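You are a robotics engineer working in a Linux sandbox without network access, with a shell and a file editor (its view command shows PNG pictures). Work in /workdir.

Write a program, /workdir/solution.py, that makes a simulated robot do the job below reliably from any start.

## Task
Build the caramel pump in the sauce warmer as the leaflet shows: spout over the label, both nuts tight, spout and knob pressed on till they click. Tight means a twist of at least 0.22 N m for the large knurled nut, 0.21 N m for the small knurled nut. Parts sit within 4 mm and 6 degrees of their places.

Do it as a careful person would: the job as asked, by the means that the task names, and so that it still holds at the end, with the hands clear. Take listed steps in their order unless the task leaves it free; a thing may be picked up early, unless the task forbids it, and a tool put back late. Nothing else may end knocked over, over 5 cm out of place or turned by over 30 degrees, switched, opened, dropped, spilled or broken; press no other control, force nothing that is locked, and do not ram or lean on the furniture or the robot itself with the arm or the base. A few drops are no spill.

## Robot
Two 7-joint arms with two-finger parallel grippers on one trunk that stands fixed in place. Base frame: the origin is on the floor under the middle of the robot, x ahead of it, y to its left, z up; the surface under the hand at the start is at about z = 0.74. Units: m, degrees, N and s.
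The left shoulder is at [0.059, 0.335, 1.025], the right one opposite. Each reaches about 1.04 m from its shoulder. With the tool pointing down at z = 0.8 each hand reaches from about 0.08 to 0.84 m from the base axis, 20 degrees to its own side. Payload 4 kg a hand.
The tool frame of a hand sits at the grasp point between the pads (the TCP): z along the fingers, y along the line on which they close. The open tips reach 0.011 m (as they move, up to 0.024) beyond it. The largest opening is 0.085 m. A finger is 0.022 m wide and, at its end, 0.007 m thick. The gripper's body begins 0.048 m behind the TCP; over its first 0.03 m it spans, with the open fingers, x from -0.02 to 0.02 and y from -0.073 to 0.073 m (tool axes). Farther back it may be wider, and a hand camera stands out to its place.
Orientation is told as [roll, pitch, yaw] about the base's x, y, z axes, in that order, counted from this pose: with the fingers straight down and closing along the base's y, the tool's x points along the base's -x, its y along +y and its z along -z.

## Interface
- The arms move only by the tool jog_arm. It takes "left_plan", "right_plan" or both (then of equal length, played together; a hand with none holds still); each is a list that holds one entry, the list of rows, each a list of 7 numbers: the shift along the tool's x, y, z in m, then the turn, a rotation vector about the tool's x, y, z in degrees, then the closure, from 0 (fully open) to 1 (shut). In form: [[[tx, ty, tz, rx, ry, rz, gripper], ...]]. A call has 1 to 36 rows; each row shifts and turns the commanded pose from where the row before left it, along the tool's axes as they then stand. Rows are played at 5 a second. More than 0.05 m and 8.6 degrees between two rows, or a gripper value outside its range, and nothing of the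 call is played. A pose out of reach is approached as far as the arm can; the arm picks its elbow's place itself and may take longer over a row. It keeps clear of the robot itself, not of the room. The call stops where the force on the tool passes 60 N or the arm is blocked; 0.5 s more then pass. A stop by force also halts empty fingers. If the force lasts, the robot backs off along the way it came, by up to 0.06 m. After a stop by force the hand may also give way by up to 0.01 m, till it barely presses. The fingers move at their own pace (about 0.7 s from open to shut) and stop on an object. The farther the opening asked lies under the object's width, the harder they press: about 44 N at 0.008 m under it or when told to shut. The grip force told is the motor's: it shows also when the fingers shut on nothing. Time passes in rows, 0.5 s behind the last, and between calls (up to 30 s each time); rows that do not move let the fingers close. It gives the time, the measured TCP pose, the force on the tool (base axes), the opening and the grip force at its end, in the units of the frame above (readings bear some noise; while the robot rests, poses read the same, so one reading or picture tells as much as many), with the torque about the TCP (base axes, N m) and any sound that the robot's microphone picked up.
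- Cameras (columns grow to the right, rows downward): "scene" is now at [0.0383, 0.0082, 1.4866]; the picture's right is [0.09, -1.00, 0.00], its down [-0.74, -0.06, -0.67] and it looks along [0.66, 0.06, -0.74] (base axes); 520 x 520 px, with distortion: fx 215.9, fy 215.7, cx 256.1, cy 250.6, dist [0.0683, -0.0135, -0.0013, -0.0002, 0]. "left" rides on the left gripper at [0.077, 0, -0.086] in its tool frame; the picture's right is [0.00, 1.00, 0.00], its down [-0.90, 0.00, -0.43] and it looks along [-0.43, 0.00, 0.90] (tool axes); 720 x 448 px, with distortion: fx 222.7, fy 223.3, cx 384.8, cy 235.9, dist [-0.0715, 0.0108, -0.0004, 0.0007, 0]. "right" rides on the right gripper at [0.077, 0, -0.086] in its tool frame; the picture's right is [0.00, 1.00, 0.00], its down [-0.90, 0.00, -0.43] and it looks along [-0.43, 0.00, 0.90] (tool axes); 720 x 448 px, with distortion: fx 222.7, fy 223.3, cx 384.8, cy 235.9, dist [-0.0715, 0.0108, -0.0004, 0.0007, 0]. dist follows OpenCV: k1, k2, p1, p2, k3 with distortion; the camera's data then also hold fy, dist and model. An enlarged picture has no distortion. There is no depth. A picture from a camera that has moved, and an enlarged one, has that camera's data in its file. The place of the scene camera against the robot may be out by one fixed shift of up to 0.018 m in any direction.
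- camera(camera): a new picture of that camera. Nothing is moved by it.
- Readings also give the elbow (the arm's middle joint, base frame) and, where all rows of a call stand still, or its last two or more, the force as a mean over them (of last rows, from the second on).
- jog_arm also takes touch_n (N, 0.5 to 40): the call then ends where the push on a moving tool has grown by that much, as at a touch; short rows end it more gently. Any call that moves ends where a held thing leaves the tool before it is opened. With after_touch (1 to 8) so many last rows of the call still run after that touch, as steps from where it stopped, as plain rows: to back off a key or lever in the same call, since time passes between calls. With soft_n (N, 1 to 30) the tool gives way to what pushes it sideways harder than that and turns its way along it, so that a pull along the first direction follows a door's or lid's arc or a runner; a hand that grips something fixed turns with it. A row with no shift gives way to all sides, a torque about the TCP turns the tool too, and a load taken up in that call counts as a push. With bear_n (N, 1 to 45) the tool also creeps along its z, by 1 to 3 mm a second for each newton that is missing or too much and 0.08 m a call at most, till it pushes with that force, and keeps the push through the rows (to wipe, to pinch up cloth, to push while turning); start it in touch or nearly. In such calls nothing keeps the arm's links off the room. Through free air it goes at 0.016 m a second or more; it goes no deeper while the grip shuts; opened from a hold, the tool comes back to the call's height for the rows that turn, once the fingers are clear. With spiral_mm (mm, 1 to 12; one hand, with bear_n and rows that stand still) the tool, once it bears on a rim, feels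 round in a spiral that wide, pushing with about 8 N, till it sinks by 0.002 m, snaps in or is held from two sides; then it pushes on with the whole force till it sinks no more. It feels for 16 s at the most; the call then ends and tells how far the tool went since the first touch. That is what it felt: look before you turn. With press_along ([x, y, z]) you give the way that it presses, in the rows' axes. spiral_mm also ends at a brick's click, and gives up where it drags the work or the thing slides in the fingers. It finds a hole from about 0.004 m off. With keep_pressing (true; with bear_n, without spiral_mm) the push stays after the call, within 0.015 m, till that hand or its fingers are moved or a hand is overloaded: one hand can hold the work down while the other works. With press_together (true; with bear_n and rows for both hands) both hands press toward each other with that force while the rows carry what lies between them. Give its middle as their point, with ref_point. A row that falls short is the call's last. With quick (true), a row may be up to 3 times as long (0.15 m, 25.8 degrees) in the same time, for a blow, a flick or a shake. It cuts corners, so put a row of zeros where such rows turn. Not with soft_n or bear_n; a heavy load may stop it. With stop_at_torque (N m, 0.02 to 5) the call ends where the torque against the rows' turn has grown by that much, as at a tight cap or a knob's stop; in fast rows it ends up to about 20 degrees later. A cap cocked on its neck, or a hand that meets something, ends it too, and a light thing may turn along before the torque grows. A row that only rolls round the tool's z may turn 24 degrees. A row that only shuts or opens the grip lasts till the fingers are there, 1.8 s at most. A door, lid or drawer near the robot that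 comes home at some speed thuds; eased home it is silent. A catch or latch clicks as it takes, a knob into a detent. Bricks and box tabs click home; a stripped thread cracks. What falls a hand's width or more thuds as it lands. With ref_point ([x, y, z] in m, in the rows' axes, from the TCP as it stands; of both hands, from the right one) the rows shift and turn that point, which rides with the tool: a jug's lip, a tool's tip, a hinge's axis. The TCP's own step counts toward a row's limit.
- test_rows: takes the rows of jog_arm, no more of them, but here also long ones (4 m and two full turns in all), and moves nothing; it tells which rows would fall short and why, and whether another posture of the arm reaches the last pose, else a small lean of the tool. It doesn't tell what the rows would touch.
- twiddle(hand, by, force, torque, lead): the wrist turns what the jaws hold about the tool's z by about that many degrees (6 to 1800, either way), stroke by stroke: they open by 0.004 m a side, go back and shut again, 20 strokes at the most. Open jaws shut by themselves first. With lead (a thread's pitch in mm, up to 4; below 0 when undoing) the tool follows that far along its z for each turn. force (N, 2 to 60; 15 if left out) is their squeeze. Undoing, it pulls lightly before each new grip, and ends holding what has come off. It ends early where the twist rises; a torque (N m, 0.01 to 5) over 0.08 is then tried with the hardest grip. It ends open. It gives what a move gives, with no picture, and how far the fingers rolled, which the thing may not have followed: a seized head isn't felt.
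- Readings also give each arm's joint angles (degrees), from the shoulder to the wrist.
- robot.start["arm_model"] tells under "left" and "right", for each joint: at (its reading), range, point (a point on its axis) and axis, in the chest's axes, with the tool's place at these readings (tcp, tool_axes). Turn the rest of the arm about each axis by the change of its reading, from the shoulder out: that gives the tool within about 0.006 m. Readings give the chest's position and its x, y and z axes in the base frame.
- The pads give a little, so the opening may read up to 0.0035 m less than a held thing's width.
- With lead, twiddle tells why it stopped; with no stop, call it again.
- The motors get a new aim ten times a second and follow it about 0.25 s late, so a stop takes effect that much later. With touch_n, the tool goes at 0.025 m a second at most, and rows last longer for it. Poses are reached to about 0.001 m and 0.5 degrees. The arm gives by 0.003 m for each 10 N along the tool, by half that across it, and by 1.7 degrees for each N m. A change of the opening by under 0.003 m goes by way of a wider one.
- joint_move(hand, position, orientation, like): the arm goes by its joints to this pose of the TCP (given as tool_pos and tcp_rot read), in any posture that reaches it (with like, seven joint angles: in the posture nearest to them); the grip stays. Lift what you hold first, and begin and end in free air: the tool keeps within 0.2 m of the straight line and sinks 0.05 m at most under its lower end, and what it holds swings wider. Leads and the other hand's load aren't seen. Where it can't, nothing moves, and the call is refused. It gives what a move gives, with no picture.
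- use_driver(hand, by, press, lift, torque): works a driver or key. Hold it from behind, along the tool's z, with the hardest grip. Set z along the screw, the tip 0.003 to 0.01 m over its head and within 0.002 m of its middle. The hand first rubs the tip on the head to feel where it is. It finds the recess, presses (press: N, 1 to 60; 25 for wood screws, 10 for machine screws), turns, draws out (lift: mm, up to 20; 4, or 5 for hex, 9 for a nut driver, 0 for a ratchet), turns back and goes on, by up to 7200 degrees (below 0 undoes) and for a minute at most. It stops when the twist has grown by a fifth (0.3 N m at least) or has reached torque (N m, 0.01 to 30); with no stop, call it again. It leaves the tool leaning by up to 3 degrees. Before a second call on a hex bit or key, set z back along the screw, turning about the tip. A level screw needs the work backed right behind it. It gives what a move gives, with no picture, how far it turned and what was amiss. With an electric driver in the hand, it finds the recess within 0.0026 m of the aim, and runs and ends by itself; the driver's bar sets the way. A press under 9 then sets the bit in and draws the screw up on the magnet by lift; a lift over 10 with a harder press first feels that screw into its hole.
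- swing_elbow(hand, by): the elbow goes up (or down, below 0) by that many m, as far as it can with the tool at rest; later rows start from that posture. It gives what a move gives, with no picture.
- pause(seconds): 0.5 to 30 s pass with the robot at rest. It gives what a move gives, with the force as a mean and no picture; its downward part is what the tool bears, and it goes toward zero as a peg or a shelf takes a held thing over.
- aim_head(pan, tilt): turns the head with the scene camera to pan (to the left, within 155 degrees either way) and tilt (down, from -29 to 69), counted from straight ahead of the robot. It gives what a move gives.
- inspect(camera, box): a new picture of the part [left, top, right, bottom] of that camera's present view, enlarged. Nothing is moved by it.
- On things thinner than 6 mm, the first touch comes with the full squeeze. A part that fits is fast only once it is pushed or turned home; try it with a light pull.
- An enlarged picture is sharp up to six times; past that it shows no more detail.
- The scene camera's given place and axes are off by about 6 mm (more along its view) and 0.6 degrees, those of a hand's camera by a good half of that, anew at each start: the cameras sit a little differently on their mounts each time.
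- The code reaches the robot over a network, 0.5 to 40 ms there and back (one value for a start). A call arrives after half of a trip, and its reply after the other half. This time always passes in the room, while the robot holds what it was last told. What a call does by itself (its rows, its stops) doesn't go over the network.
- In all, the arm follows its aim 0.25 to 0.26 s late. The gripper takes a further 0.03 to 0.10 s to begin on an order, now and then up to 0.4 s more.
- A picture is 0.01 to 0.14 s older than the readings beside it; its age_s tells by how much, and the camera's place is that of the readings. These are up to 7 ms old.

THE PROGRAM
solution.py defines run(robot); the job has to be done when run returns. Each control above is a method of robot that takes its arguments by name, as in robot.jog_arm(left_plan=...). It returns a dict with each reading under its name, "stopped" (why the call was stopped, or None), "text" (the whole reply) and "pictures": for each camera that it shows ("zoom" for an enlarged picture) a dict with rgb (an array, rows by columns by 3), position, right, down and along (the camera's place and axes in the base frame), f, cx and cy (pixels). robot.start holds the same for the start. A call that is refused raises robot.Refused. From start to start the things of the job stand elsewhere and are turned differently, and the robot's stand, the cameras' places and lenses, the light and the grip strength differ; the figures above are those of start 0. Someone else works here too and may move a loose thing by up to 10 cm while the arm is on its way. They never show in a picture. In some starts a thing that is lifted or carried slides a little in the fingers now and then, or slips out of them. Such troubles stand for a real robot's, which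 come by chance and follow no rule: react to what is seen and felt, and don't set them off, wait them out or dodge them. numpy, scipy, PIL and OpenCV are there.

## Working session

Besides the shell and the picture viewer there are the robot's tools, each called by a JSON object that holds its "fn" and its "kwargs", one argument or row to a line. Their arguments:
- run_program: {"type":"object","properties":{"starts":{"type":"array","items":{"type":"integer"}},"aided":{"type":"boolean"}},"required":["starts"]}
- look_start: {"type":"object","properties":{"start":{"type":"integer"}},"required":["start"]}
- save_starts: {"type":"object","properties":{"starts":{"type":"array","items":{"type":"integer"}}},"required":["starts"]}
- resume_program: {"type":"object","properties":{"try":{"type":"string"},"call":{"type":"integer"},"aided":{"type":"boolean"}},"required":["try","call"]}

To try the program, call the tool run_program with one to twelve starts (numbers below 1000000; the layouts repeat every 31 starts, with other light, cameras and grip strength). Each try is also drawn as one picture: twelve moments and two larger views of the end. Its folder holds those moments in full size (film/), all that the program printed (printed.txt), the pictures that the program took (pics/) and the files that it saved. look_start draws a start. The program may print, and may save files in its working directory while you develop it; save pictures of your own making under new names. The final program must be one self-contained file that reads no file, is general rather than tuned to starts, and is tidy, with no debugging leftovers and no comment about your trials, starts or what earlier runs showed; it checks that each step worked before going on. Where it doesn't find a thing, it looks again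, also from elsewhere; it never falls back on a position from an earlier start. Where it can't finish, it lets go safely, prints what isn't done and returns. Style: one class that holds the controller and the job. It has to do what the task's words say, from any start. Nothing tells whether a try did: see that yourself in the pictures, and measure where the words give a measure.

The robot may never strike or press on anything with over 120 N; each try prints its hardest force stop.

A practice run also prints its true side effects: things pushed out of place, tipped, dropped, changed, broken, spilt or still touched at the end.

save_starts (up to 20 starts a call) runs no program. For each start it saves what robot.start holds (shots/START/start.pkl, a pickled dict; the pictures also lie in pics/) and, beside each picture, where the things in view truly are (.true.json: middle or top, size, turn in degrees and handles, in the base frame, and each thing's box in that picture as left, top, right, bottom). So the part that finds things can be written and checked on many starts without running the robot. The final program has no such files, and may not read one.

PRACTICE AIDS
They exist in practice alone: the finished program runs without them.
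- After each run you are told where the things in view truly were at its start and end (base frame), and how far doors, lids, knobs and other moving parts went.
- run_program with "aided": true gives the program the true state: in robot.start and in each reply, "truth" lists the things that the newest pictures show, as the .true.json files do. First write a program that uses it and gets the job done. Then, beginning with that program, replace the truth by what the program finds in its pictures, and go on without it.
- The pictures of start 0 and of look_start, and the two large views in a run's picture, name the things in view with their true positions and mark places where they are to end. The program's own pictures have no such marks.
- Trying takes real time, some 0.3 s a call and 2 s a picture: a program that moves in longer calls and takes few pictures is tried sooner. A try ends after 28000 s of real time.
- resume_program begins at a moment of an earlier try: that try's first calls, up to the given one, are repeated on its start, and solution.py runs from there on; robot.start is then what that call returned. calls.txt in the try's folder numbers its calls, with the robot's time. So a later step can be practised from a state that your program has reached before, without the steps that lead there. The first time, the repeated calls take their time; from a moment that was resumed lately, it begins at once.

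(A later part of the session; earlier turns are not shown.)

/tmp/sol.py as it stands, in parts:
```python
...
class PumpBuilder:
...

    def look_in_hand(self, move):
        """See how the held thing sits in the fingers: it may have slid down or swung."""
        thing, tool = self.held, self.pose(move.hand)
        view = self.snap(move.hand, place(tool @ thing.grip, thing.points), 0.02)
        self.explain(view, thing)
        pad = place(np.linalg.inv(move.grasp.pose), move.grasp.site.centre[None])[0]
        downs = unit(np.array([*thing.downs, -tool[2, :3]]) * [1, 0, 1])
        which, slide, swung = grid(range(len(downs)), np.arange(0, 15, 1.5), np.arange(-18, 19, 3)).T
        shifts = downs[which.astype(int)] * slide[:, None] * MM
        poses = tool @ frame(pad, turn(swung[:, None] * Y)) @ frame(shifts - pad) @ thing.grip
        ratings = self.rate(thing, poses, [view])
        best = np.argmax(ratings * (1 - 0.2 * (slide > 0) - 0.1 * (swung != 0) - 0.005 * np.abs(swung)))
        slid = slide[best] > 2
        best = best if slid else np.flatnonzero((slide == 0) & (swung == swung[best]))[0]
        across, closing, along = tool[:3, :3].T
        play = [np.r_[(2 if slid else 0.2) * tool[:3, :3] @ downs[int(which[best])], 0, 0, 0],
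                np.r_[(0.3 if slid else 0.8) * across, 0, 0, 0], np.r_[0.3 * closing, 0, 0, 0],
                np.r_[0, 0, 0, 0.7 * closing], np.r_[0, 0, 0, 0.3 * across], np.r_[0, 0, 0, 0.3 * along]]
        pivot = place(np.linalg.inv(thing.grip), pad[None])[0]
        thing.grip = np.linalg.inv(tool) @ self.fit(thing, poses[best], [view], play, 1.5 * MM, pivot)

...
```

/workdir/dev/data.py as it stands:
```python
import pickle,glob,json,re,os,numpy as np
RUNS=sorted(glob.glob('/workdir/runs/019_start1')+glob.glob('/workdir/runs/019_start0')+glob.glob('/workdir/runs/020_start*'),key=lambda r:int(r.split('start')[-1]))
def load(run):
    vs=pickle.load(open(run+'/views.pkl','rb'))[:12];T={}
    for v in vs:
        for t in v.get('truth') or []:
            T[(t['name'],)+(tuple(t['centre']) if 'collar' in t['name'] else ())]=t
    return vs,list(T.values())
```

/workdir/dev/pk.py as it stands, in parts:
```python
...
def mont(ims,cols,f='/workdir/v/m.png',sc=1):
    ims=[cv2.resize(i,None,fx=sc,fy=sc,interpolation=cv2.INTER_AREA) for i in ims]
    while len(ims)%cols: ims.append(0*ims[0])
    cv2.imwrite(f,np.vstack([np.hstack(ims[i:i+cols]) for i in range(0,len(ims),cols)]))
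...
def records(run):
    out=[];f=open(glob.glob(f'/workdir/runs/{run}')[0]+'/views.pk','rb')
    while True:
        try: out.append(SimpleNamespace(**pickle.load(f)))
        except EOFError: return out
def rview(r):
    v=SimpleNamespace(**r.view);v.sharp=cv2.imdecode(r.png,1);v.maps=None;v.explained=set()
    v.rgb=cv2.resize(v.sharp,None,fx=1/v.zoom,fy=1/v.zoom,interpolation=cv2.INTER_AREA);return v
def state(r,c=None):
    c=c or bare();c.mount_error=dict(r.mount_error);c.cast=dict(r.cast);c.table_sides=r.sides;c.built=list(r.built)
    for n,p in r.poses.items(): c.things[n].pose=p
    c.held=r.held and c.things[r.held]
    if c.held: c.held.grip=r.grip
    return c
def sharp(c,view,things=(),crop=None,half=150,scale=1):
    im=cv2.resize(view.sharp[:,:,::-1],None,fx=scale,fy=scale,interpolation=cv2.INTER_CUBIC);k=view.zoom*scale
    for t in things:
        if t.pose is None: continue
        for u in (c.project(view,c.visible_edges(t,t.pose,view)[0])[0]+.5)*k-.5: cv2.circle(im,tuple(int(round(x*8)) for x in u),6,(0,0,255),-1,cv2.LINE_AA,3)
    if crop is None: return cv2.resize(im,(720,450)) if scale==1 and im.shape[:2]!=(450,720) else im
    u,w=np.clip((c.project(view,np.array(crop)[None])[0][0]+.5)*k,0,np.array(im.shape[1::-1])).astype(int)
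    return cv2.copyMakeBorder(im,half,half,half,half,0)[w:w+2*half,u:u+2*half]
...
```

```bash
cd /workdir && cut -c1-210 runs/024_start0/log.txt | head -150
```

```text
46 105s calib [610.4  39.9 739.7] [-0.1 -0.   0.2] [1.2 0.2 2.4][-3.7  0.2 -4.7] [ 1.1  0.6 -1.5][0.4 0.7 0.6]
46 105s stock llet:82 dard:92 well:75 cver:81 body:90 knob:82 flar:89 slar:86 sout:56 pger:86 lnut:92 snut:73 sing:80 lall:56 sall:66
49 138s study large ball True 0.73 v1 moved 0 err[0.6 0.1 0. ] tilt 0.0/0
51 142s study small ball True 0.63 v1 moved 1 err[-0.5  1.1  0.5] tilt 0.0/0
51 142s ===== well cpu 36
53 146s study well True 0.89 v1 moved 1 err[ 1.1 -0.4  0. ] tilt 0.1/0 yaw-0.2
53 146s plan well right final [610.3  40.  752. ] tilt 0>0 pad [ 0.  0. 84.] 2s
65 162s pick well True gap 56.1 
67 166s inhand well shift [0.9 0.7 0.1] turn [0.  0.5 0. ] err[ 0.2 -1.  -0.5] tilt 0.9/0 yaw0.3
73 178s lower well True h-seat 0.7 [-0.4, -1.0, -0.6]
79 186s review well True [66. 56. 46. 37. 29. 30.] err[ 1.2 -0.3  0. ] tilt 0.0/0 yaw0.3
79 186s ===== body cpu 40
82 196s study body True 0.93 v1 moved 0 err[ 0.6 -0.5  0.4] tilt 0.1/0 yaw0.3
82 196s plan body left final [611.1  40.7 756. ] tilt 0>0 pad [ 28.   0. 104.] 1s
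94 210s pick body True gap 31.5 
96 215s inhand body shift [-0.1  0.8  0.4] turn [-0.4 -0.1  0.1] err[ 0.9 -0.2 -0.3] tilt 0.3/0 yaw0.1
104 231s lower body True h-seat -0.2 [-1.5, 0.9, 3.2]
110 242s review body True [56. 49. 46. 43. 39. 35.] err[-0.1 -0.3  0.4] tilt 0.1/0 yaw0.1
110 242s ===== small ball cpu 43
113 253s study small ball True 0.61 v1 moved 1 err[-1.2  1.2  0.5] tilt 0.0/0
113 253s plan small ball right final [574.9  40.6 869. ] tilt 0>0 pad [0.  0.  6.5] 1s
122 264s pick small ball True gap 12.6 
124 269s inhand small ball shift [-0.2  0.2 -0. ] turn [-0. -0. -0.] err[-0.8 -0.6 -1. ] tilt 0.1/1
133 278s lower small ball True h-seat 105.4 [-0.2, 1.1, 0.6]
134 278s   ! jog_arm {} None thud  set_fingers
139 285s review small ball True [0. 0. 0.] err[-0.1 -1.4 -0.5] tilt 0.0/2 |body err[ 0.2 -0.6  0.5] tilt 0.1/0 yaw0.1
139 285s ===== large ball cpu 45
141 290s study large ball True 0.70 v1 moved 0 err[ 0.6  0.2 -0. ] tilt 0.0/0
141 290s plan large ball right final [639.4  40.5 869. ] tilt 10>10 pad [0. 0. 9.] 2s
152 304s pick large ball True gap 18.0 
154 308s inhand large ball shift [0.5 0.2 0. ] turn [-0.  0.  0.] err[ 0.7 -0.6  0.3] tilt 0.2/1
160 314s lower large ball True h-seat 103.3 [-0.1, -0.4, -0.7]
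161 315s   ! jog_arm {} None thud  set_fingers
166 321s review large ball True [0. 0. 0.] err[0.4 0.5 0. ] tilt 0.0/168 |body err[ 0.6 -0.6  0.5] tilt 0.1/0 yaw-0.2
166 321s ===== spring cpu 48
168 325s study spring True 0.89 v1 moved 1 err[0.8 0.4 0.6] tilt 0.0/0
168 325s plan spring right final [639.7  40.3 841. ] tilt 10>10 pad [ 0.  0. 44.] 3s
175 338s pick spring True gap 24.2 
176 340s   ! jog_arm {} stopped in row 10 (right hand): the held thing left the tool; the commanded pose is now th   travel
The spring slipped out of the fingers.
176 340s   travel failed insert right [637.4  38.9 948. ] [33. 50.  0. 49.  1. 72. -3.] [10.6, 39.7, -36.0, 94.1, 36.6, 52.1, -69.0]
180 346s study spring True 0.39 v1 moved 1 err[ 0.4 -0.8 -0.1] tilt 90.0/90
180 346s plan spring right final [639.7  40.3 841. ] tilt 30>60 pad [ 0.  0. 44.] 2s
193 365s pick spring True gap 24.3 
195 371s inhand spring shift [ 6.7 -0.1  7.2] turn [-0.  18.1 -0. ] err[-2.6  8.1  3. ] tilt 18.1/180
204 380s   ! jog_arm {'touch_n': 3} stopped in row 3 (right hand): the force on the tool changed by as much as was asked; the    lower
204 380s lower spring False h-seat 84.1 [0.0, -0.3, 0.8]
The spring did not go in.
206 381s inhand spring shift [ 3.5 -0.   1.4] turn [ 0. 15.  0.] err[-3.3 13.2  1.6] tilt 15.0/163
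210 387s   ! jog_arm {'touch_n': 3} stopped in row 9 (right hand): the force on the tool changed by as much as was asked; the    lower
210 387s lower spring True h-seat 66.5 [0.1, -1.4, 0.4]
211 388s   ! jog_arm {} None thud  set_fingers
216 396s review spring True [0. 0. 0.] err[-70.3 119.3  61.5] tilt 0.0/90 |body err[ 0.5 -0.4  0.6] tilt 0.1/0 yaw0.1
216 396s ===== plunger cpu 56
218 401s study plunger True 0.92 v1 moved 0 err[ 0.3 -0.3  0. ] tilt 0.0/0
218 401s plan plunger right final [639.5  39.7 841. ] tilt 10>10 pad [ 0.  0. 66.] 6s
230 419s pick plunger True gap 10.0 
231 422s   ! jog_arm {} stopped in row 11 (right hand): the held thing left the tool; the commanded pose is now th   travel
The plunger slipped out of the fingers.
231 422s   travel failed insert right [637.6  38.6 967.4] [33. 49.  0. 46.  0. 75. -3.] [4.4, 51.0, -43.5, 68.5, 39.1, 64.2, -29.2]
235 426s study plunger True 0.91 v1 moved 0 err[ 0.6 -0.5  0. ] tilt 0.0/0
235 426s plan plunger right final [639.5  39.7 841. ] tilt 10>10 pad [ 0.  0. 66.] 5s
244 441s pick plunger True gap 10.2 
246 444s inhand plunger shift [ 0.   0.7 -0. ] turn [-0.4 -0.  -0.1] err[ 1.  -0.2  0.4] tilt 0.4/0
252 453s lower plunger True h-seat -10.8 [-0.3, 0.2, -0.7]
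258 462s review plunger True [14. 13. 12. 13. 13. 13.] err[ 0.7 -1.5 55. ] tilt 0.0/0 |body err[ 0.6 -0.6  0.7] tilt 0.1/0 yaw0.3
258 462s ===== cover cpu 69
261 472s study cover True 0.86 v1 moved 0 err[ 0.   0.1 -0.1] tilt 0.0/0 yaw0.3
261 472s plan cover left final [611.6  39.4 860. ] tilt 0>0 pad [-8.  0.  5.] 1s
274 487s pick cover True gap 56.2 
276 491s inhand cover shift [0.1 0.2 0.2] turn [ 0.   0.8 -0.1] err[ 0.9 -0.4  0.3] tilt 1.0/0 yaw0.6
282 499s lower cover True h-seat 13.3 [0.1, -0.9, -1.2]
288 507s review cover True [57. 36. 27. 23. 20. 16.] err[ 0.  -0.4 -0.1] tilt 0.0/0 yaw-0.1 |body err[ 0.2 -0.3  0.6] tilt 0.1/0 yaw0.7 |plunger err[ 0.3 -1.2 55. ] tilt 0.3/0
288 507s ===== small nut cpu 73
290 512s study small nut True 0.80 v1 moved 2 err[ 0.5 -0.8  0.1] tilt 0.0/0
290 512s plan small nut right final [575.3  39.4 864. ] tilt 0>0 pad [0. 0. 9.] 2s
303 538s pick small nut True gap 29.9 
305 542s inhand small nut shift [0.1 0.3 0. ] turn [  0.  -11.9  -0. ] err[0.6 0.2 0.3] tilt 12.0/0
309 548s lower small nut False h-seat 2.3 [-0.8, -0.5, 7.4]
The small nut did not go in.
311 549s inhand small nut shift [-0.   0.5  0. ] turn [0.1 0.2 0. ] err[ 1.1 -1.2  0.8] tilt 0.2/7
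321 561s lower small nut False h-seat 2.4 [-1.3, -2.3, 6.7]
The small nut did not go in.
323 562s inhand small nut shift [-0.2  0.1  0. ] turn [0.  0.2 0. ] err[ 0.9 -0.6  0.2] tilt 0.1/6
330 572s lower small nut False h-seat 2.3 [-2.5, -2.7, 5.3]
The small nut did not go in.
332 573s inhand small nut shift [0.3 0.1 0. ] turn [0.  0.1 0. ] err[ 0.5 -0.6  0.7] tilt 0.2/6
340 583s lower small nut False h-seat 2.1 [-0.4, 1.2, 5.9]
The small nut did not go in.
342 584s inhand small nut shift [ 0.3 -0.2  0. ] turn [0.  0.1 0. ] err[ 0.9 -0.8  0.8] tilt 0.4/6
349 593s lower small nut False h-seat 2.1 [-1.7, 0.5, 5.7]
The small nut did not go in.
351 594s inhand small nut shift [0.3 0.2 0. ] turn [0.  0.1 0. ] err[ 1.  -1.1  0.4] tilt 0.2/6
358 604s lower small nut False h-seat 2.1 [-0.8, -1.1, 5.9]
The small nut did not go in.
361 608s inhand small nut shift [-0.4 -0.2 -0. ] turn [-0.   0.2  0. ] err[ 0.7 -0.5  0.3] tilt 0.3/5
363 611s   ! jog_arm {'touch_n': 3} stopped in row 5 (right hand): the force on the tool changed by as much as was asked; the    set_down
365 613s set_down True
367 615s study small nut True 0.83 v1 moved 1 err[ 0.4 -1.   0. ] tilt 0.0/0
367 615s plan small nut right final [575.3  39.4 864. ] tilt 0>0 pad [0. 0. 9.] 2s
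377 627s pick small nut True gap 29.4 
379 630s inhand small nut shift [-0.2  0.2 -0. ] turn [  0.  -12.1   0. ] err[ 0.6 -0.6 -0.5] tilt 12.3/0
386 640s lower small nut False h-seat 6.9 [-1.4, -0.5, 6.9]
The small nut did not go in.
388 641s inhand small nut shift [-0.2  0.4  0. ] turn [ 0.  0. -0.] err[ 0.4 -0.1  0.3] tilt 0.2/12
398 653s lower small nut False h-seat 2.3 [-2.3, 0.6, 7.1]
The small nut did not go in.
400 654s inhand small nut shift [-0.3  0.1  0. ] turn [0.  0.1 0. ] err[-0.2 -0.5 -0.5] tilt 0.6/13
410 668s lower small nut False h-seat 2.0 [-3.8, -1.4, 6.5]
The small nut did not go in.
412 669s inhand small nut shift [-0.3 -0.1 -0. ] turn [0.  0.1 0. ] err[-0.6 -1.   0.1] tilt 0.4/12
421 681s lower small nut False h-seat 2.1 [-0.9, 1.3, 5.7]
The small nut did not go in.
423 682s inhand small nut shift [-0.4  0.2  0. ] turn [0.  0.2 0. ] err[-1.  -0.7 -0.4] tilt 0.2/12
429 690s lower small nut False h-seat 6.9 [-1.6, 0.4, 6.0]
The small nut did not go in.
431 691s inhand small nut shift [-0.3  0.1  0. ] turn [ 0.   0.1 -0. ] err[-1.1 -1.1  0.1] tilt 0.1/12
439 700s lower small nut True h-seat 1.6 [0.1, -0.7, 4.3]
445 709s review small nut True [38. 31. 23. 19. 19. 19.] err[ 0.5 -0.3  0.1] tilt 0.0/0 |body err[ 0.3 -0.9  0.6] tilt 0.1/0 yaw0.7 |plunger err[ 0.4 -0.5 55. ] tilt 0.7/0
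452 824s   ! twiddle {'hand': 'right', 'by': 1800, 'lead': 2.4, 'torque': 0.3} the twist at the wrist rose to the torque asked for   tighten
458 834s review small nut True [30. 30. 26. 19. 19. 19.] err[ 0.3 -0.2  0.1] tilt 0.0/0 |body err[ 0.2 -0.1  0.7] tilt 0.1/0 yaw0.7 |plunger err[ 0.2  0.6 55. ] tilt 0.8/0
458 834s tighten True
458 834s ===== large nut cpu 88
460 840s study large nut True 0.91 v1 moved 0 err[ 0.7 -1.   0.1] tilt 0.0/0
460 840s plan large nut right final [640.2  40.3 864. ] tilt 20>20 pad [0. 0. 9.] 2s
474 857s pick large nut True gap 43.0 
476 862s inhand large nut shift [-0.   0.4  0. ] turn [ 0. -0.  0.] err[ 0.3  0.2 -0.3] tilt 0.1/0
482 871s lower large nut True h-seat 0.3 [-1.6, -0.5, 4.2]
488 880s review large nut True [38. 37. 33. 29. 24. 22.] err[ 0.5 -0.6  0.1] tilt 0.0/0 |body err[ 0.2 -0.1  0.7] tilt 0.1/0 yaw0.7 |plunger err[ 0.4 -0.3 55. ] tilt 0.7/0
500 998s   ! twiddle {'hand': 'right', 'by': 1800, 'lead': 2.4, 'torque': 0.3} the twist at the wrist rose to the torque asked for   tighten
506 1007s review large nut True [35. 35. 32. 31. 27. 24.] err[ 1.  -0.1  0. ] tilt 0.0/0 |body err[ 3.2 -0.1  0.7] tilt 0.1/0 yaw-0.3 |plunger err[ 1.9 -0.1 55. ] tilt 0.1/0
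506 1007s tighten True
506 1007s ===== spout cpu 96
508 1014s study spout True 0.62 v1 moved 1 err[-2.2 -0.2  0.2] tilt 97.2/97
508 1014s plan spout right relay [375.8   4.2 753.4] tilt 1>0 pad [-26.    0.   57.5] 13s
519 1039s pick spout True gap 12.9 
521 1044s inhand spout shift [-0.1  0.4  4.8] turn [ 0.  -0.1 -0. ] err[-2.9  0.3 -4.7] tilt 97.0/97
523 1048s   ! jog_arm {'touch_n': 3} stopped in row 9 (right hand): the force on the tool changed by as much as was asked; the    set_down
525 1050s set_down True
527 1052s study spout True 0.61 v1 moved 1 err[-1.8 -0.9  0.5] tilt 96.2/97
527 1052s plan spout left final [574.4  38.3 855. ] tilt 6>90 pad [-26.    0.   57.5] 1s
538 1075s pick spout True gap 13.0 
540 1080s inhand spout shift [ 0.4 -0.1 -3. ] turn [  0.1 -11.8  -0.1] err[-1.5  4.3 -2.6] tilt 0.2/1
548 1092s lower spout False h-seat 17.7 [-0.7, 1.6, 8.5]
The spout did not go in.
550 1093s inhand spout shift [ 0.2  0.1 -0.1] turn [ 0.1  0.1 -0.1] err[-2.2  3.3 -2.4] tilt 0.2/1
558 1105s lower spout False h-seat 17.5 [-0.8, 0.7, 7.3]
The spout did not go in.
560 1106s inhand spout shift [ 0.1 -0.1 -0. ] turn [ 0.1  0.2 -0.1] err[-2.1  3.4 -2.3] tilt 0.2/0
570 1120s lower spout False h-seat 17.9 [-0.5, -1.2, 7.2]
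```

```bash
cd /workdir && cut -c1-190 runs/024_start0/log.txt | sed -n '151,400p' | grep -v "did not go in" | sed 's/stopped in row \([0-9]*\) (.* hand): the force on the tool changed by as much as was asked; the/touch r\1/' | head -90
```

```text
572 1121s inhand spout shift [-0.1  0.   0. ] turn [ 0.1  0.3 -0. ] err[-2.9  3.2 -2.3] tilt 0.4/1
579 1132s   ! jog_arm {'bear_n': 8} None snap  bear
579 1132s lower spout True h-seat -1.8 [-0.6, -2.3, 8.4]
585 1144s review spout True [20. 21. 19. 16. 15. 12.] err[-1.1  6.1 -1. ] tilt 0.0/0 |body err[ 2.2 -0.1  0.7] tilt 0.1/0 yaw-0.3 |plunger err[ 2.  -0.5 55. ] tilt 0.5/0
585 1144s ===== first collar cpu 119
588 1155s study first collar True 0.92 v1 moved 1 err[ 0.6 -0.8  0.1] tilt 0.0/0
588 1155s plan first collar right final [639.1  40.8 912. ] tilt 10>10 pad [0. 0. 6.] 5s
599 1172s pick first collar True gap 21.8 
601 1176s inhand first collar shift [0.3 0.5 0. ] turn [ 0.  -2.9  0. ] err[ 0.2 -0.5  0.7] tilt 2.8/0
610 1186s lower first collar True h-seat 37.1 [0.1, 0.1, 0.2]
616 1194s review first collar True [20. 19. 18. 18. 16. 14.] err[ 0.4 -0.8  0. ] tilt 0.0/0 |body err[ 2.2 -0.1  0.7] tilt 0.1/0 yaw-0.3 |plunger err[ 2.7 -1.  55. ] tilt 0.6/0
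616 1194s ===== second collar cpu 128
618 1199s study second collar True 0.93 v1 moved 1 err[ 0.3 -0.5  0.1] tilt 0.0/0
618 1199s plan second collar right final [640.2  40.  912. ] tilt 10>10 pad [0. 0. 6.] 4s
628 1217s pick second collar True gap 24.0 
630 1222s inhand second collar shift [-0.5  0.7  0. ] turn [ 0.   0.1 -0. ] err[0.2 0.9 1.2] tilt 0.5/0
639 1232s lower second collar True h-seat 24.8 [0.4, 0.4, 0.4]
645 1240s review second collar True [21. 20. 18. 17. 16. 13.] err[ 1.3 -0.8 -0. ] tilt 0.0/0 |body err[ 2.2 -0.1  0.7] tilt 0.1/0 yaw-0.3 |plunger err[ 3.  -1.3 55. ] tilt 0.9/0
645 1240s ===== knob cpu 136
647 1247s study knob True 0.88 v1 moved 1 err[ 0.5 -1.2  0. ] tilt 0.0/0
647 1247s plan knob right final [640.6  39.5 918. ] tilt 20>20 pad [ 0.  0. 12.] 3s
658 1262s pick knob True gap 37.6 
660 1266s inhand knob shift [0.3 0.3 0. ] turn [-0.  -0.1 -0. ] err[ 0.6 -0.2  0.6] tilt 0.2/0
670 1282s lower knob False h-seat -19.0 [-2.5, -1.3, 19.8]
673 1287s inhand knob shift [0.  0.3 0. ] turn [-0.  -0.2 -0. ] err[ 0.7 -0.5  0.1] tilt 0.1/0
675 1291s   ! jog_arm {'touch_n': 3} touch r9    set_down
677 1293s set_down True
679 1295s study knob True 0.88 v1 moved 1 err[ 0.9 -1.1  0. ] tilt 0.0/0
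679 1295s plan knob right final [640.6  39.5 918. ] tilt 20>20 pad [ 0.  0. 12.] 2s
689 1308s pick knob True gap 37.6 
691 1312s inhand knob shift [-0.1  0.3  0. ] turn [-0.  -0.1 -0. ] err[ 0.5 -0.  -0.3] tilt 0.2/0
700 1326s lower knob False h-seat -20.3 [-1.8, -1.0, 19.1]
703 1332s inhand knob shift [-0.7 -0.  -0. ] turn [-0.  0. -0.] err[ 1.4  0.1 -1. ] tilt 0.5/4
705 1336s   ! jog_arm {'touch_n': 3} touch r9    set_down
707 1338s set_down True
709 1340s study knob True 0.88 v1 moved 2 err[ 0.8 -0.8 -0. ] tilt 0.0/0
709 1340s plan knob right final [640.6  39.5 918. ] tilt 20>20 pad [ 0.  0. 12.] 2s
721 1355s pick knob True gap 37.6 
723 1359s inhand knob shift [0.2 0.3 0. ] turn [-0.  -0.1 -0. ] err[0.6 0.  0.3] tilt 0.3/0
731 1373s lower knob False h-seat -19.3 [-1.2, -1.7, 19.8]
734 1378s inhand knob shift [-0.1  0.2  0. ] turn [ 0.  -0.1  0. ] err[ 1.5 -0.3 -0.1] tilt 0.2/3
736 1382s   ! jog_arm {'touch_n': 3} touch r9    set_down
738 1384s set_down True
740 1386s study knob True 0.88 v1 moved 0 err[ 0.5 -0.9 -0. ] tilt 0.0/0
740 1386s plan knob right final [640.6  39.5 918. ] tilt 20>20 pad [ 0.  0. 12.] 2s
749 1400s pick knob True gap 37.3 
751 1404s inhand knob shift [0.1 0.3 0. ] turn [-0.  -0.1 -0. ] err[ 0.2  0.3 -0.9] tilt 0.1/0
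763 1421s lower knob False h-seat -20.7 [-2.5, -1.7, 18.4]
766 1427s inhand knob shift [-0.1  0.1  0. ] turn [-0.  -0.3 -0. ] err[ 0.4 -0.6 -1.3] tilt 0.4/0
768 1430s   ! jog_arm {'touch_n': 3} touch r9    set_down
770 1433s set_down True
772 1435s study knob True 0.88 v1 moved 1 err[ 0.9 -1.1 -0.1] tilt 0.0/0
772 1435s plan knob right final [640.6  39.5 918. ] tilt 20>20 pad [ 0.  0. 12.] 2s
785 1451s pick knob True gap 37.3 
787 1455s inhand knob shift [0.1 0.3 0. ] turn [-0.  -0.1 -0. ] err[ 0.4 -0.6 -0.6] tilt 0.2/0
797 1470s lower knob False h-seat -19.7 [-2.5, -2.1, 18.7]
800 1476s inhand knob shift [0.2 0.3 0. ] turn [-0.  -0.2 -0. ] err[ 0.6 -0.3  0.4] tilt 0.2/0
802 1479s   ! jog_arm {'touch_n': 3} touch r9    set_down
804 1482s set_down True
806 1483s study knob True 0.88 v1 moved 1 err[ 0.9 -0.9 -0.1] tilt 0.0/0
806 1483s plan knob right final [640.6  39.5 918. ] tilt 20>20 pad [ 0.  0. 12.] 3s
817 1498s pick knob True gap 37.0 
819 1502s inhand knob shift [0.2 0.3 0. ] turn [-0.  -0.1 -0. ] err[ 0.1 -0.5 -0.7] tilt 0.4/0
830 1519s lower knob False h-seat -20.2 [-3.4, -2.6, 20.1]
833 1524s inhand knob shift [0.3 0.1 0. ] turn [-0.  -0.2 -0. ] err[ 1.1 -0.7 -0.2] tilt 0.2/0
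835 1528s   ! jog_arm {'touch_n': 3} touch r9    set_down
837 1530s set_down True
839 1532s study knob True 0.88 v1 moved 0 err[ 0.8 -0.9 -0.1] tilt 0.0/0
839 1532s plan knob right final [640.6  39.5 918. ] tilt 20>20 pad [ 0.  0. 12.] 2s
850 1547s pick knob True gap 37.5 
852 1551s inhand knob shift [0.6 0.3 0. ] turn [-0. -0. -0.] err[ 0.9 -0.3  0.2] tilt 0.2/0
864 1568s lower knob False h-seat -18.9 [-2.1, -1.0, 20.2]
865 1570s   ! jog_arm {} None thud  insert
867 1574s inhand knob shift [-0.1  0.2  0. ] turn [-0.  -0.2 -0. ] err[ 0.9 -0.4  0.3] tilt 0.3/0
869 1577s   ! jog_arm {'touch_n': 3} touch r8    set_down
871 1579s set_down True
873 1581s study knob True 0.88 v1 moved 1 err[ 0.2 -0.7 -0.1] tilt 0.0/0
873 1581s plan knob right final [640.6  39.5 918. ] tilt 20>20 pad [ 0.  0. 12.] 1s
884 1594s pick knob True gap 37.3 
886 1598s inhand knob shift [0.3 0.3 0. ] turn [-0.  -0.1 -0. ] err[ 0.9 -0.4 -0.4] tilt 0.3/0
894 1611s lower knob False h-seat -32.1 [-3.6, -2.1, 19.5]
897 1617s inhand knob shift [0.  0.2 0. ] turn [-0.  -0.3 -0. ] err[ 1. -0. -1.] tilt 0.4/0
899 1621s   ! jog_arm {'touch_n': 3} touch r9    set_down
901 1623s set_down True
903 1625s study knob True 0.88 v1 moved 0 err[ 1.  -0.8 -0.1] tilt 0.0/0
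903 1625s plan knob right final [640.6  39.5 918. ] tilt 20>20 pad [ 0.  0. 12.] 1s
911 1635s pick knob True gap 37.1 
913 1639s inhand knob shift [ 0.1  0.1 -0. ] turn [  0. -18.   0.] err[ 0.4  0.3 -0.4] tilt 18.0/0
922 1653s lower knob False h-seat -30.3 [-3.2, -3.4, 19.4]
925 1659s inhand knob shift [ 0.2  0.1 -0. ] turn [0.  9.1 0. ] err[ 1.1  0.3 -0.5] tilt 9.2/18
```

```bash
cd /workdir && for s in 3 22 5; do echo "#### $s"; cut -c1-190 runs/024_start$s/log.txt | sed 's/stopped in row \([0-9]*\) (.* hand): the force on the tool changed by as much as was asked; the/touch r\1/' | awk '/===== small ball/{f=1} f' | head -60; done
```

```text
#### 3
104 248s ===== small ball cpu 44
106 254s study small ball True 0.75 v1 moved 1 err[-0.3 -0.6  0.5] tilt 0.0/0
106 254s plan small ball left final [573.8 -10.5 869. ] tilt 0>0 pad [0.  0.  6.5] 1s
118 270s pick small ball True gap 12.7 
120 275s inhand small ball shift [-0.   0.2 -0. ] turn [-0. -0. -0.] err[-0.   0.1 -0.5] tilt 0.1/8
128 282s lower small ball True h-seat 104.5 [-0.1, 0.0, -0.1]
129 283s   ! jog_arm {} None thud  set_fingers
134 290s review small ball True [0. 0. 0.] err[-0.2 -1.5 -0.5] tilt 0.0/7 |body err[-0.6  0.4  0.3] tilt 0.1/0 yaw1.1
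134 290s ===== large ball cpu 47
137 298s study large ball True 0.75 v1 moved 0 err[-1.4 -1.2  0.1] tilt 0.0/9
137 298s plan large ball right final [637.5  -9.  869. ] tilt 10>10 pad [0. 0. 9.] 2s
148 314s pick large ball True gap 18.0 
150 320s inhand large ball shift [0.2 0.3 0. ] turn [-0.  0.  0.] err[-0.6  0.1 -0.4] tilt 0.4/9
156 326s lower large ball True h-seat 103.9 [0.2, 0.6, -0.6]
157 327s   ! jog_arm {} None thud  set_fingers
162 336s review large ball True [0. 0. 0.] err[-1.5  0.   0. ] tilt 0.0/9 |body err[ 0.2 -0.5  0.3] tilt 0.2/0 yaw0.3
162 336s ===== spring cpu 49
166 342s study spring True 0.61 v2 moved 0 err[-0.2 -0.1 -0.4] tilt 1.8/0
166 342s plan spring right final [638.4 -10.3 841. ] tilt 12>10 pad [ 0.  0. 44.] 3s
173 354s pick spring True gap 23.7 
175 357s inhand spring shift [-4.8  0.  -1.7] turn [ -0.  -18.3  -0. ] err[-4.7 -2.9  0.5] tilt 18.4/2
179 362s   ! jog_arm {'touch_n': 3} touch r4    lower
179 362s lower spring False h-seat 81.5 [0.0, -0.4, 0.1]
The spring did not go in.
181 363s inhand spring shift [-4.1  0.1 -3. ] turn [  0.  -17.9   0. ] err[-9.1 -5.1 -0.7] tilt 17.9/16
184 367s   ! jog_arm {'touch_n': 3} touch r5    lower
184 367s lower spring True h-seat 78.5 [-0.4, 0.5, -0.4]
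192 386s review spring True [0. 0. 0.] err[-135.6  -18.3   61.5] tilt 0.0/90 |body err[0.6 0.1 0.2] tilt 0.2/0 yaw0.3
192 386s ===== plunger cpu 55
194 390s study plunger True 0.89 v1 moved 1 err[-0.7 -1.3  0. ] tilt 0.0/0
194 390s plan plunger right final [637.7 -10.7 841. ] tilt 10>10 pad [ 0.  0. 66.] 5s
204 406s pick plunger True gap 10.0 
206 410s inhand plunger shift [0.4 0.4 0. ] turn [-0.3 -0.2 -0. ] err[ 0.2 -1.1 -0.6] tilt 0.3/0
215 422s lower plunger True h-seat -9.4 [0.9, 0.1, -0.7]
221 429s review plunger False [10.  9. 10. 10. 11. 11.] err[ 0.6 -1.3 77. ] tilt 0.0/0 |body err[-0.2 -1.4  0.3] tilt 0.1/0 yaw0.2
The plunger does not sit in its place.
227 440s study plunger True 0.30 v2 moved 119 err[-97.5 -53.   35.1] tilt 6.4/0
233 452s study plunger True 0.22 v2 moved 6 err[ -30.  -188.2  -37.9] tilt 0.0/0
259 493s stock dard:69 cver:74 knob:76 flar:61 slar:55 sout:48 pger:26 lnut:84 snut:73
263 514s study plunger True 0.38 v2 moved 5 err[ -83.1 -357.8  -27.3] tilt 0.0/0
263 514s plan plunger right final [636.8 -11.2 841. ] tilt 0>0 pad [ 0.  0. 66.] 5s
The fingers did not close on the plunger.
272 532s pick plunger False gap 18.0 
276 538s study plunger True 0.38 v2 moved 3 err[ -84.2 -355.1  -27.4] tilt 0.0/0
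276 538s plan plunger right final [636.8 -11.2 841. ] tilt 0>0 pad [ 0.  0. 66.] 5s
The fingers did not close on the plunger.
285 557s pick plunger False gap 18.1 
289 564s study plunger True 0.37 v2 moved 3 err[ -83.2 -358.6  -27.4] tilt 0.0/0
289 564s plan plunger right final [636.8 -11.2 841. ] tilt 0>0 pad [ 0.  0. 66.] 5s
The fingers did not close on the plunger.
301 584s pick plunger False gap 18.0 
307 592s study plunger True 0.39 v2 moved 62 err[ -92.5 -419.7  -20.5] tilt 0.0/0
307 592s plan plunger right final [636.8 -11.2 841. ] tilt 0>0 pad [ 0.  0. 66.] 5s
The plunger is no longer where it was.
310 603s pick plunger False gap 18.0 
314 608s study plunger True 0.39 v2 moved 3 err[ -91.2 -417.5  -20.5] tilt 0.0/0
314 608s plan plunger right final [636.8 -11.2 841. ] tilt 0>0 pad [ 0.  0. 66.] 5s
The fingers did not close on the plunger.
324 628s pick plunger False gap 18.3 
328 634s study plunger True 0.44 v2 moved 2 err[ -92.9 -416.7  -21.3] tilt 1.1/0
#### 22
112 252s ===== small ball cpu 47
114 257s study small ball True 0.73 v1 moved 3 err[-1.7 -2.4  0.5] tilt 0.0/0
114 257s plan small ball right final [ 572.3 -159.5  869. ] tilt 0>0 pad [0.  0.  6.5] 1s
123 269s pick small ball True gap 13.1 
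125 272s inhand small ball shift [-0.6  0.1 -0. ] turn [-0. -0. -0.] err[-1.6 -0.1 -1.2] tilt 0.1/6
133 280s lower small ball True h-seat 104.2 [-0.2, 0.3, -0.4]
134 280s   ! jog_arm {} None thud  set_fingers
139 287s review small ball True [0. 0. 0.] err[-0.7 -0.5 -0.5] tilt 0.0/41 |body err[-1.3 -0.4  0.5] tilt 0.1/0 yaw0.2
139 287s ===== large ball cpu 49
141 292s study large ball True 0.73 v1 moved 0 err[-2.  -0.2 -0. ] tilt 0.0/0
141 292s plan large ball right final [ 635.7 -159.4  869. ] tilt 10>10 pad [0. 0. 9.] 1s
151 305s pick large ball True gap 18.0 
153 308s inhand large ball shift [0.6 0.3 0. ] turn [-0.  0.  0.] err[-0.6 -0.7  0.5] tilt 0.2/3
157 312s lower large ball True h-seat 103.2 [0.1, 0.0, -0.1]
158 313s   ! jog_arm {} None thud  set_fingers
163 320s review large ball True [0. 0. 0.] err[-1.3 -1.4  0. ] tilt 0.0/3 |body err[-0.8 -0.7  0.4] tilt 0.1/0 yaw0.2
163 320s ===== spring cpu 51
167 329s study spring True 0.48 v2 moved 1 err[-1.5 -0.4 -0.8] tilt 90.8/90
167 329s plan spring right final [ 636.3 -159.6  841. ] tilt 29>60 pad [ 0.  0. 44.] 2s
178 345s pick spring True gap 24.4 
180 351s inhand spring shift [ 6.4 -0.   6.8] turn [ 0.  17.7  0. ] err[-1.8  9.3  1.3] tilt 17.7/1
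188 359s   ! jog_arm {'touch_n': 3} touch r4    lower
188 359s lower spring False h-seat 81.9 [0.2, 0.2, 0.4]
The spring did not go in.
190 360s inhand spring shift [1.9 0.  1. ] turn [0.  9.1 0. ] err[-3.3 10.4 -1.1] tilt 9.4/17
193 364s   ! jog_arm {'touch_n': 3} touch r3    lower
193 364s lower spring False h-seat 81.5 [-0.3, 0.1, 0.8]
The spring did not go in.
195 365s inhand spring shift [-0.2 -0.1 -0. ] turn [-0.  0. -0.] err[-3.  10.1 -3.2] tilt 0.3/27
199 370s   ! jog_arm {'touch_n': 3} touch r4    lower
199 370s lower spring False h-seat 80.8 [-1.0, -0.2, 0.8]
The spring did not go in.
201 371s inhand spring shift [-0.3  0.  -0. ] turn [0. 0. 0.] err[-2.1  9.6 -3.7] tilt 0.3/27
206 376s   ! jog_arm {'touch_n': 3} touch r4    lower
206 376s lower spring False h-seat 81.1 [0.5, 0.4, 0.6]
The spring did not go in.
208 377s inhand spring shift [-0.2 -0.1 -0. ] turn [-0.  0. -0.] err[-2.7  9.3 -4. ] tilt 0.3/27
215 384s   ! jog_arm {'touch_n': 3} touch r4    lower
215 384s lower spring False h-seat 81.1 [-0.9, -0.6, -0.2]
The spring did not go in.
217 386s inhand spring shift [-0.3 -0.  -0. ] turn [-0.  0. -0.] err[-2.7  9.3 -3.7] tilt 0.3/27
221 390s   ! jog_arm {'touch_n': 3} touch r4    lower
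221 390s lower spring False h-seat 80.3 [0.2, 0.3, 1.1]
The spring did not go in.
222 391s   travel failed set_down right [ 548.2 -362.6  789.8] [  3.  95.   0.   0.  17. 140.  20.] [-23.5, 69.0, -78.9, 55.3, 34.9, 84.5, 75.4]
222 391s set_down False
223 393s   ! jog_arm {'touch_n': 3} touch r6    bring
224 394s   ! jog_arm {} None thud  set_fingers
227 400s study spring False [ 635.4 -158.1  866.4] err[   9.4 -180.   141.9] tilt 0.2/90
231 405s study spring True 0.47 v1 moved 2 err[-0.9 -0.1 -0. ] tilt 90.1/90
231 405s plan spring right final [ 636.3 -159.6  841. ] tilt 30>60 pad [ 0.  0. 44.] 2s
240 419s pick spring True gap 24.1 
242 425s inhand spring shift [ 1.8  0.1 -4.1] turn [ 0.  15.4 -0. ] err[-0.2 -4.6  1.8] tilt 15.2/179
247 431s   ! jog_arm {'touch_n': 3} touch r3    lower
247 431s lower spring False h-seat 83.1 [0.0, -0.8, 1.3]
The spring did not go in.
249 432s inhand spring shift [10.9 -0.   1.3] turn [ 0.   3.2 -0.1] err[ -0.   -6.6 -10.8] tilt 3.2/165
257 440s   ! jog_arm {'touch_n': 3} touch r7    lower
257 440s lower spring True h-seat 72.1 [0.6, -0.1, 1.6]
258 441s   ! jog_arm {} None thud  set_fingers
#### 5
110 251s ===== small ball cpu 46
113 261s study small ball False [ 487.8 -469.3  740. ] err[-0.2  1.7  0.5] tilt 0.0/0
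117 267s study small ball False [ 554.  -136.4  740. ] err[ 66.  334.6   0.5] tilt 0.0/0
143 309s stock dard:89 cver:83 knob:84 flar:91 slar:88 sout:57 pger:79 lnut:87 snut:69 sing:47 lall:54 sall:69
169 365s stock dard:88 cver:81 knob:85 flar:91 slar:89 sout:57 pger:81 lnut:90 snut:65 sing:50 lall:55 sall:68
Stopped, as the small ball was not found. Not done: small ball, large ball, spring, plunger, cover, small nut, large nut, spout, first collar, second collar, knob.
170 384s end cpu 79 62 pics
```

```bash
cd /workdir && cat > dev/v1.py <<'E'
from pk import *
ims=[]
for run in sys.argv[1:]:
    seen=set()
    for r in records(run):
        if r.tag[0]=='look_in_hand' and (r.held,r.tag[2]) not in seen:
            seen.add((r.held,r.tag[2]));c=state(r);v=rview(r);t=c.held;t.pose=r.tool@t.grip
            im=sharp(c,v,[t]);cv2.putText(im,f'{r.n} {r.held}',(5,25),0,.8,(0,255,255),2);ims.append(im)
print(len(ims));mont(ims[:16],4,sc=.66)
E
python3 dev/v1.py 024_start0
```

```text
16
```

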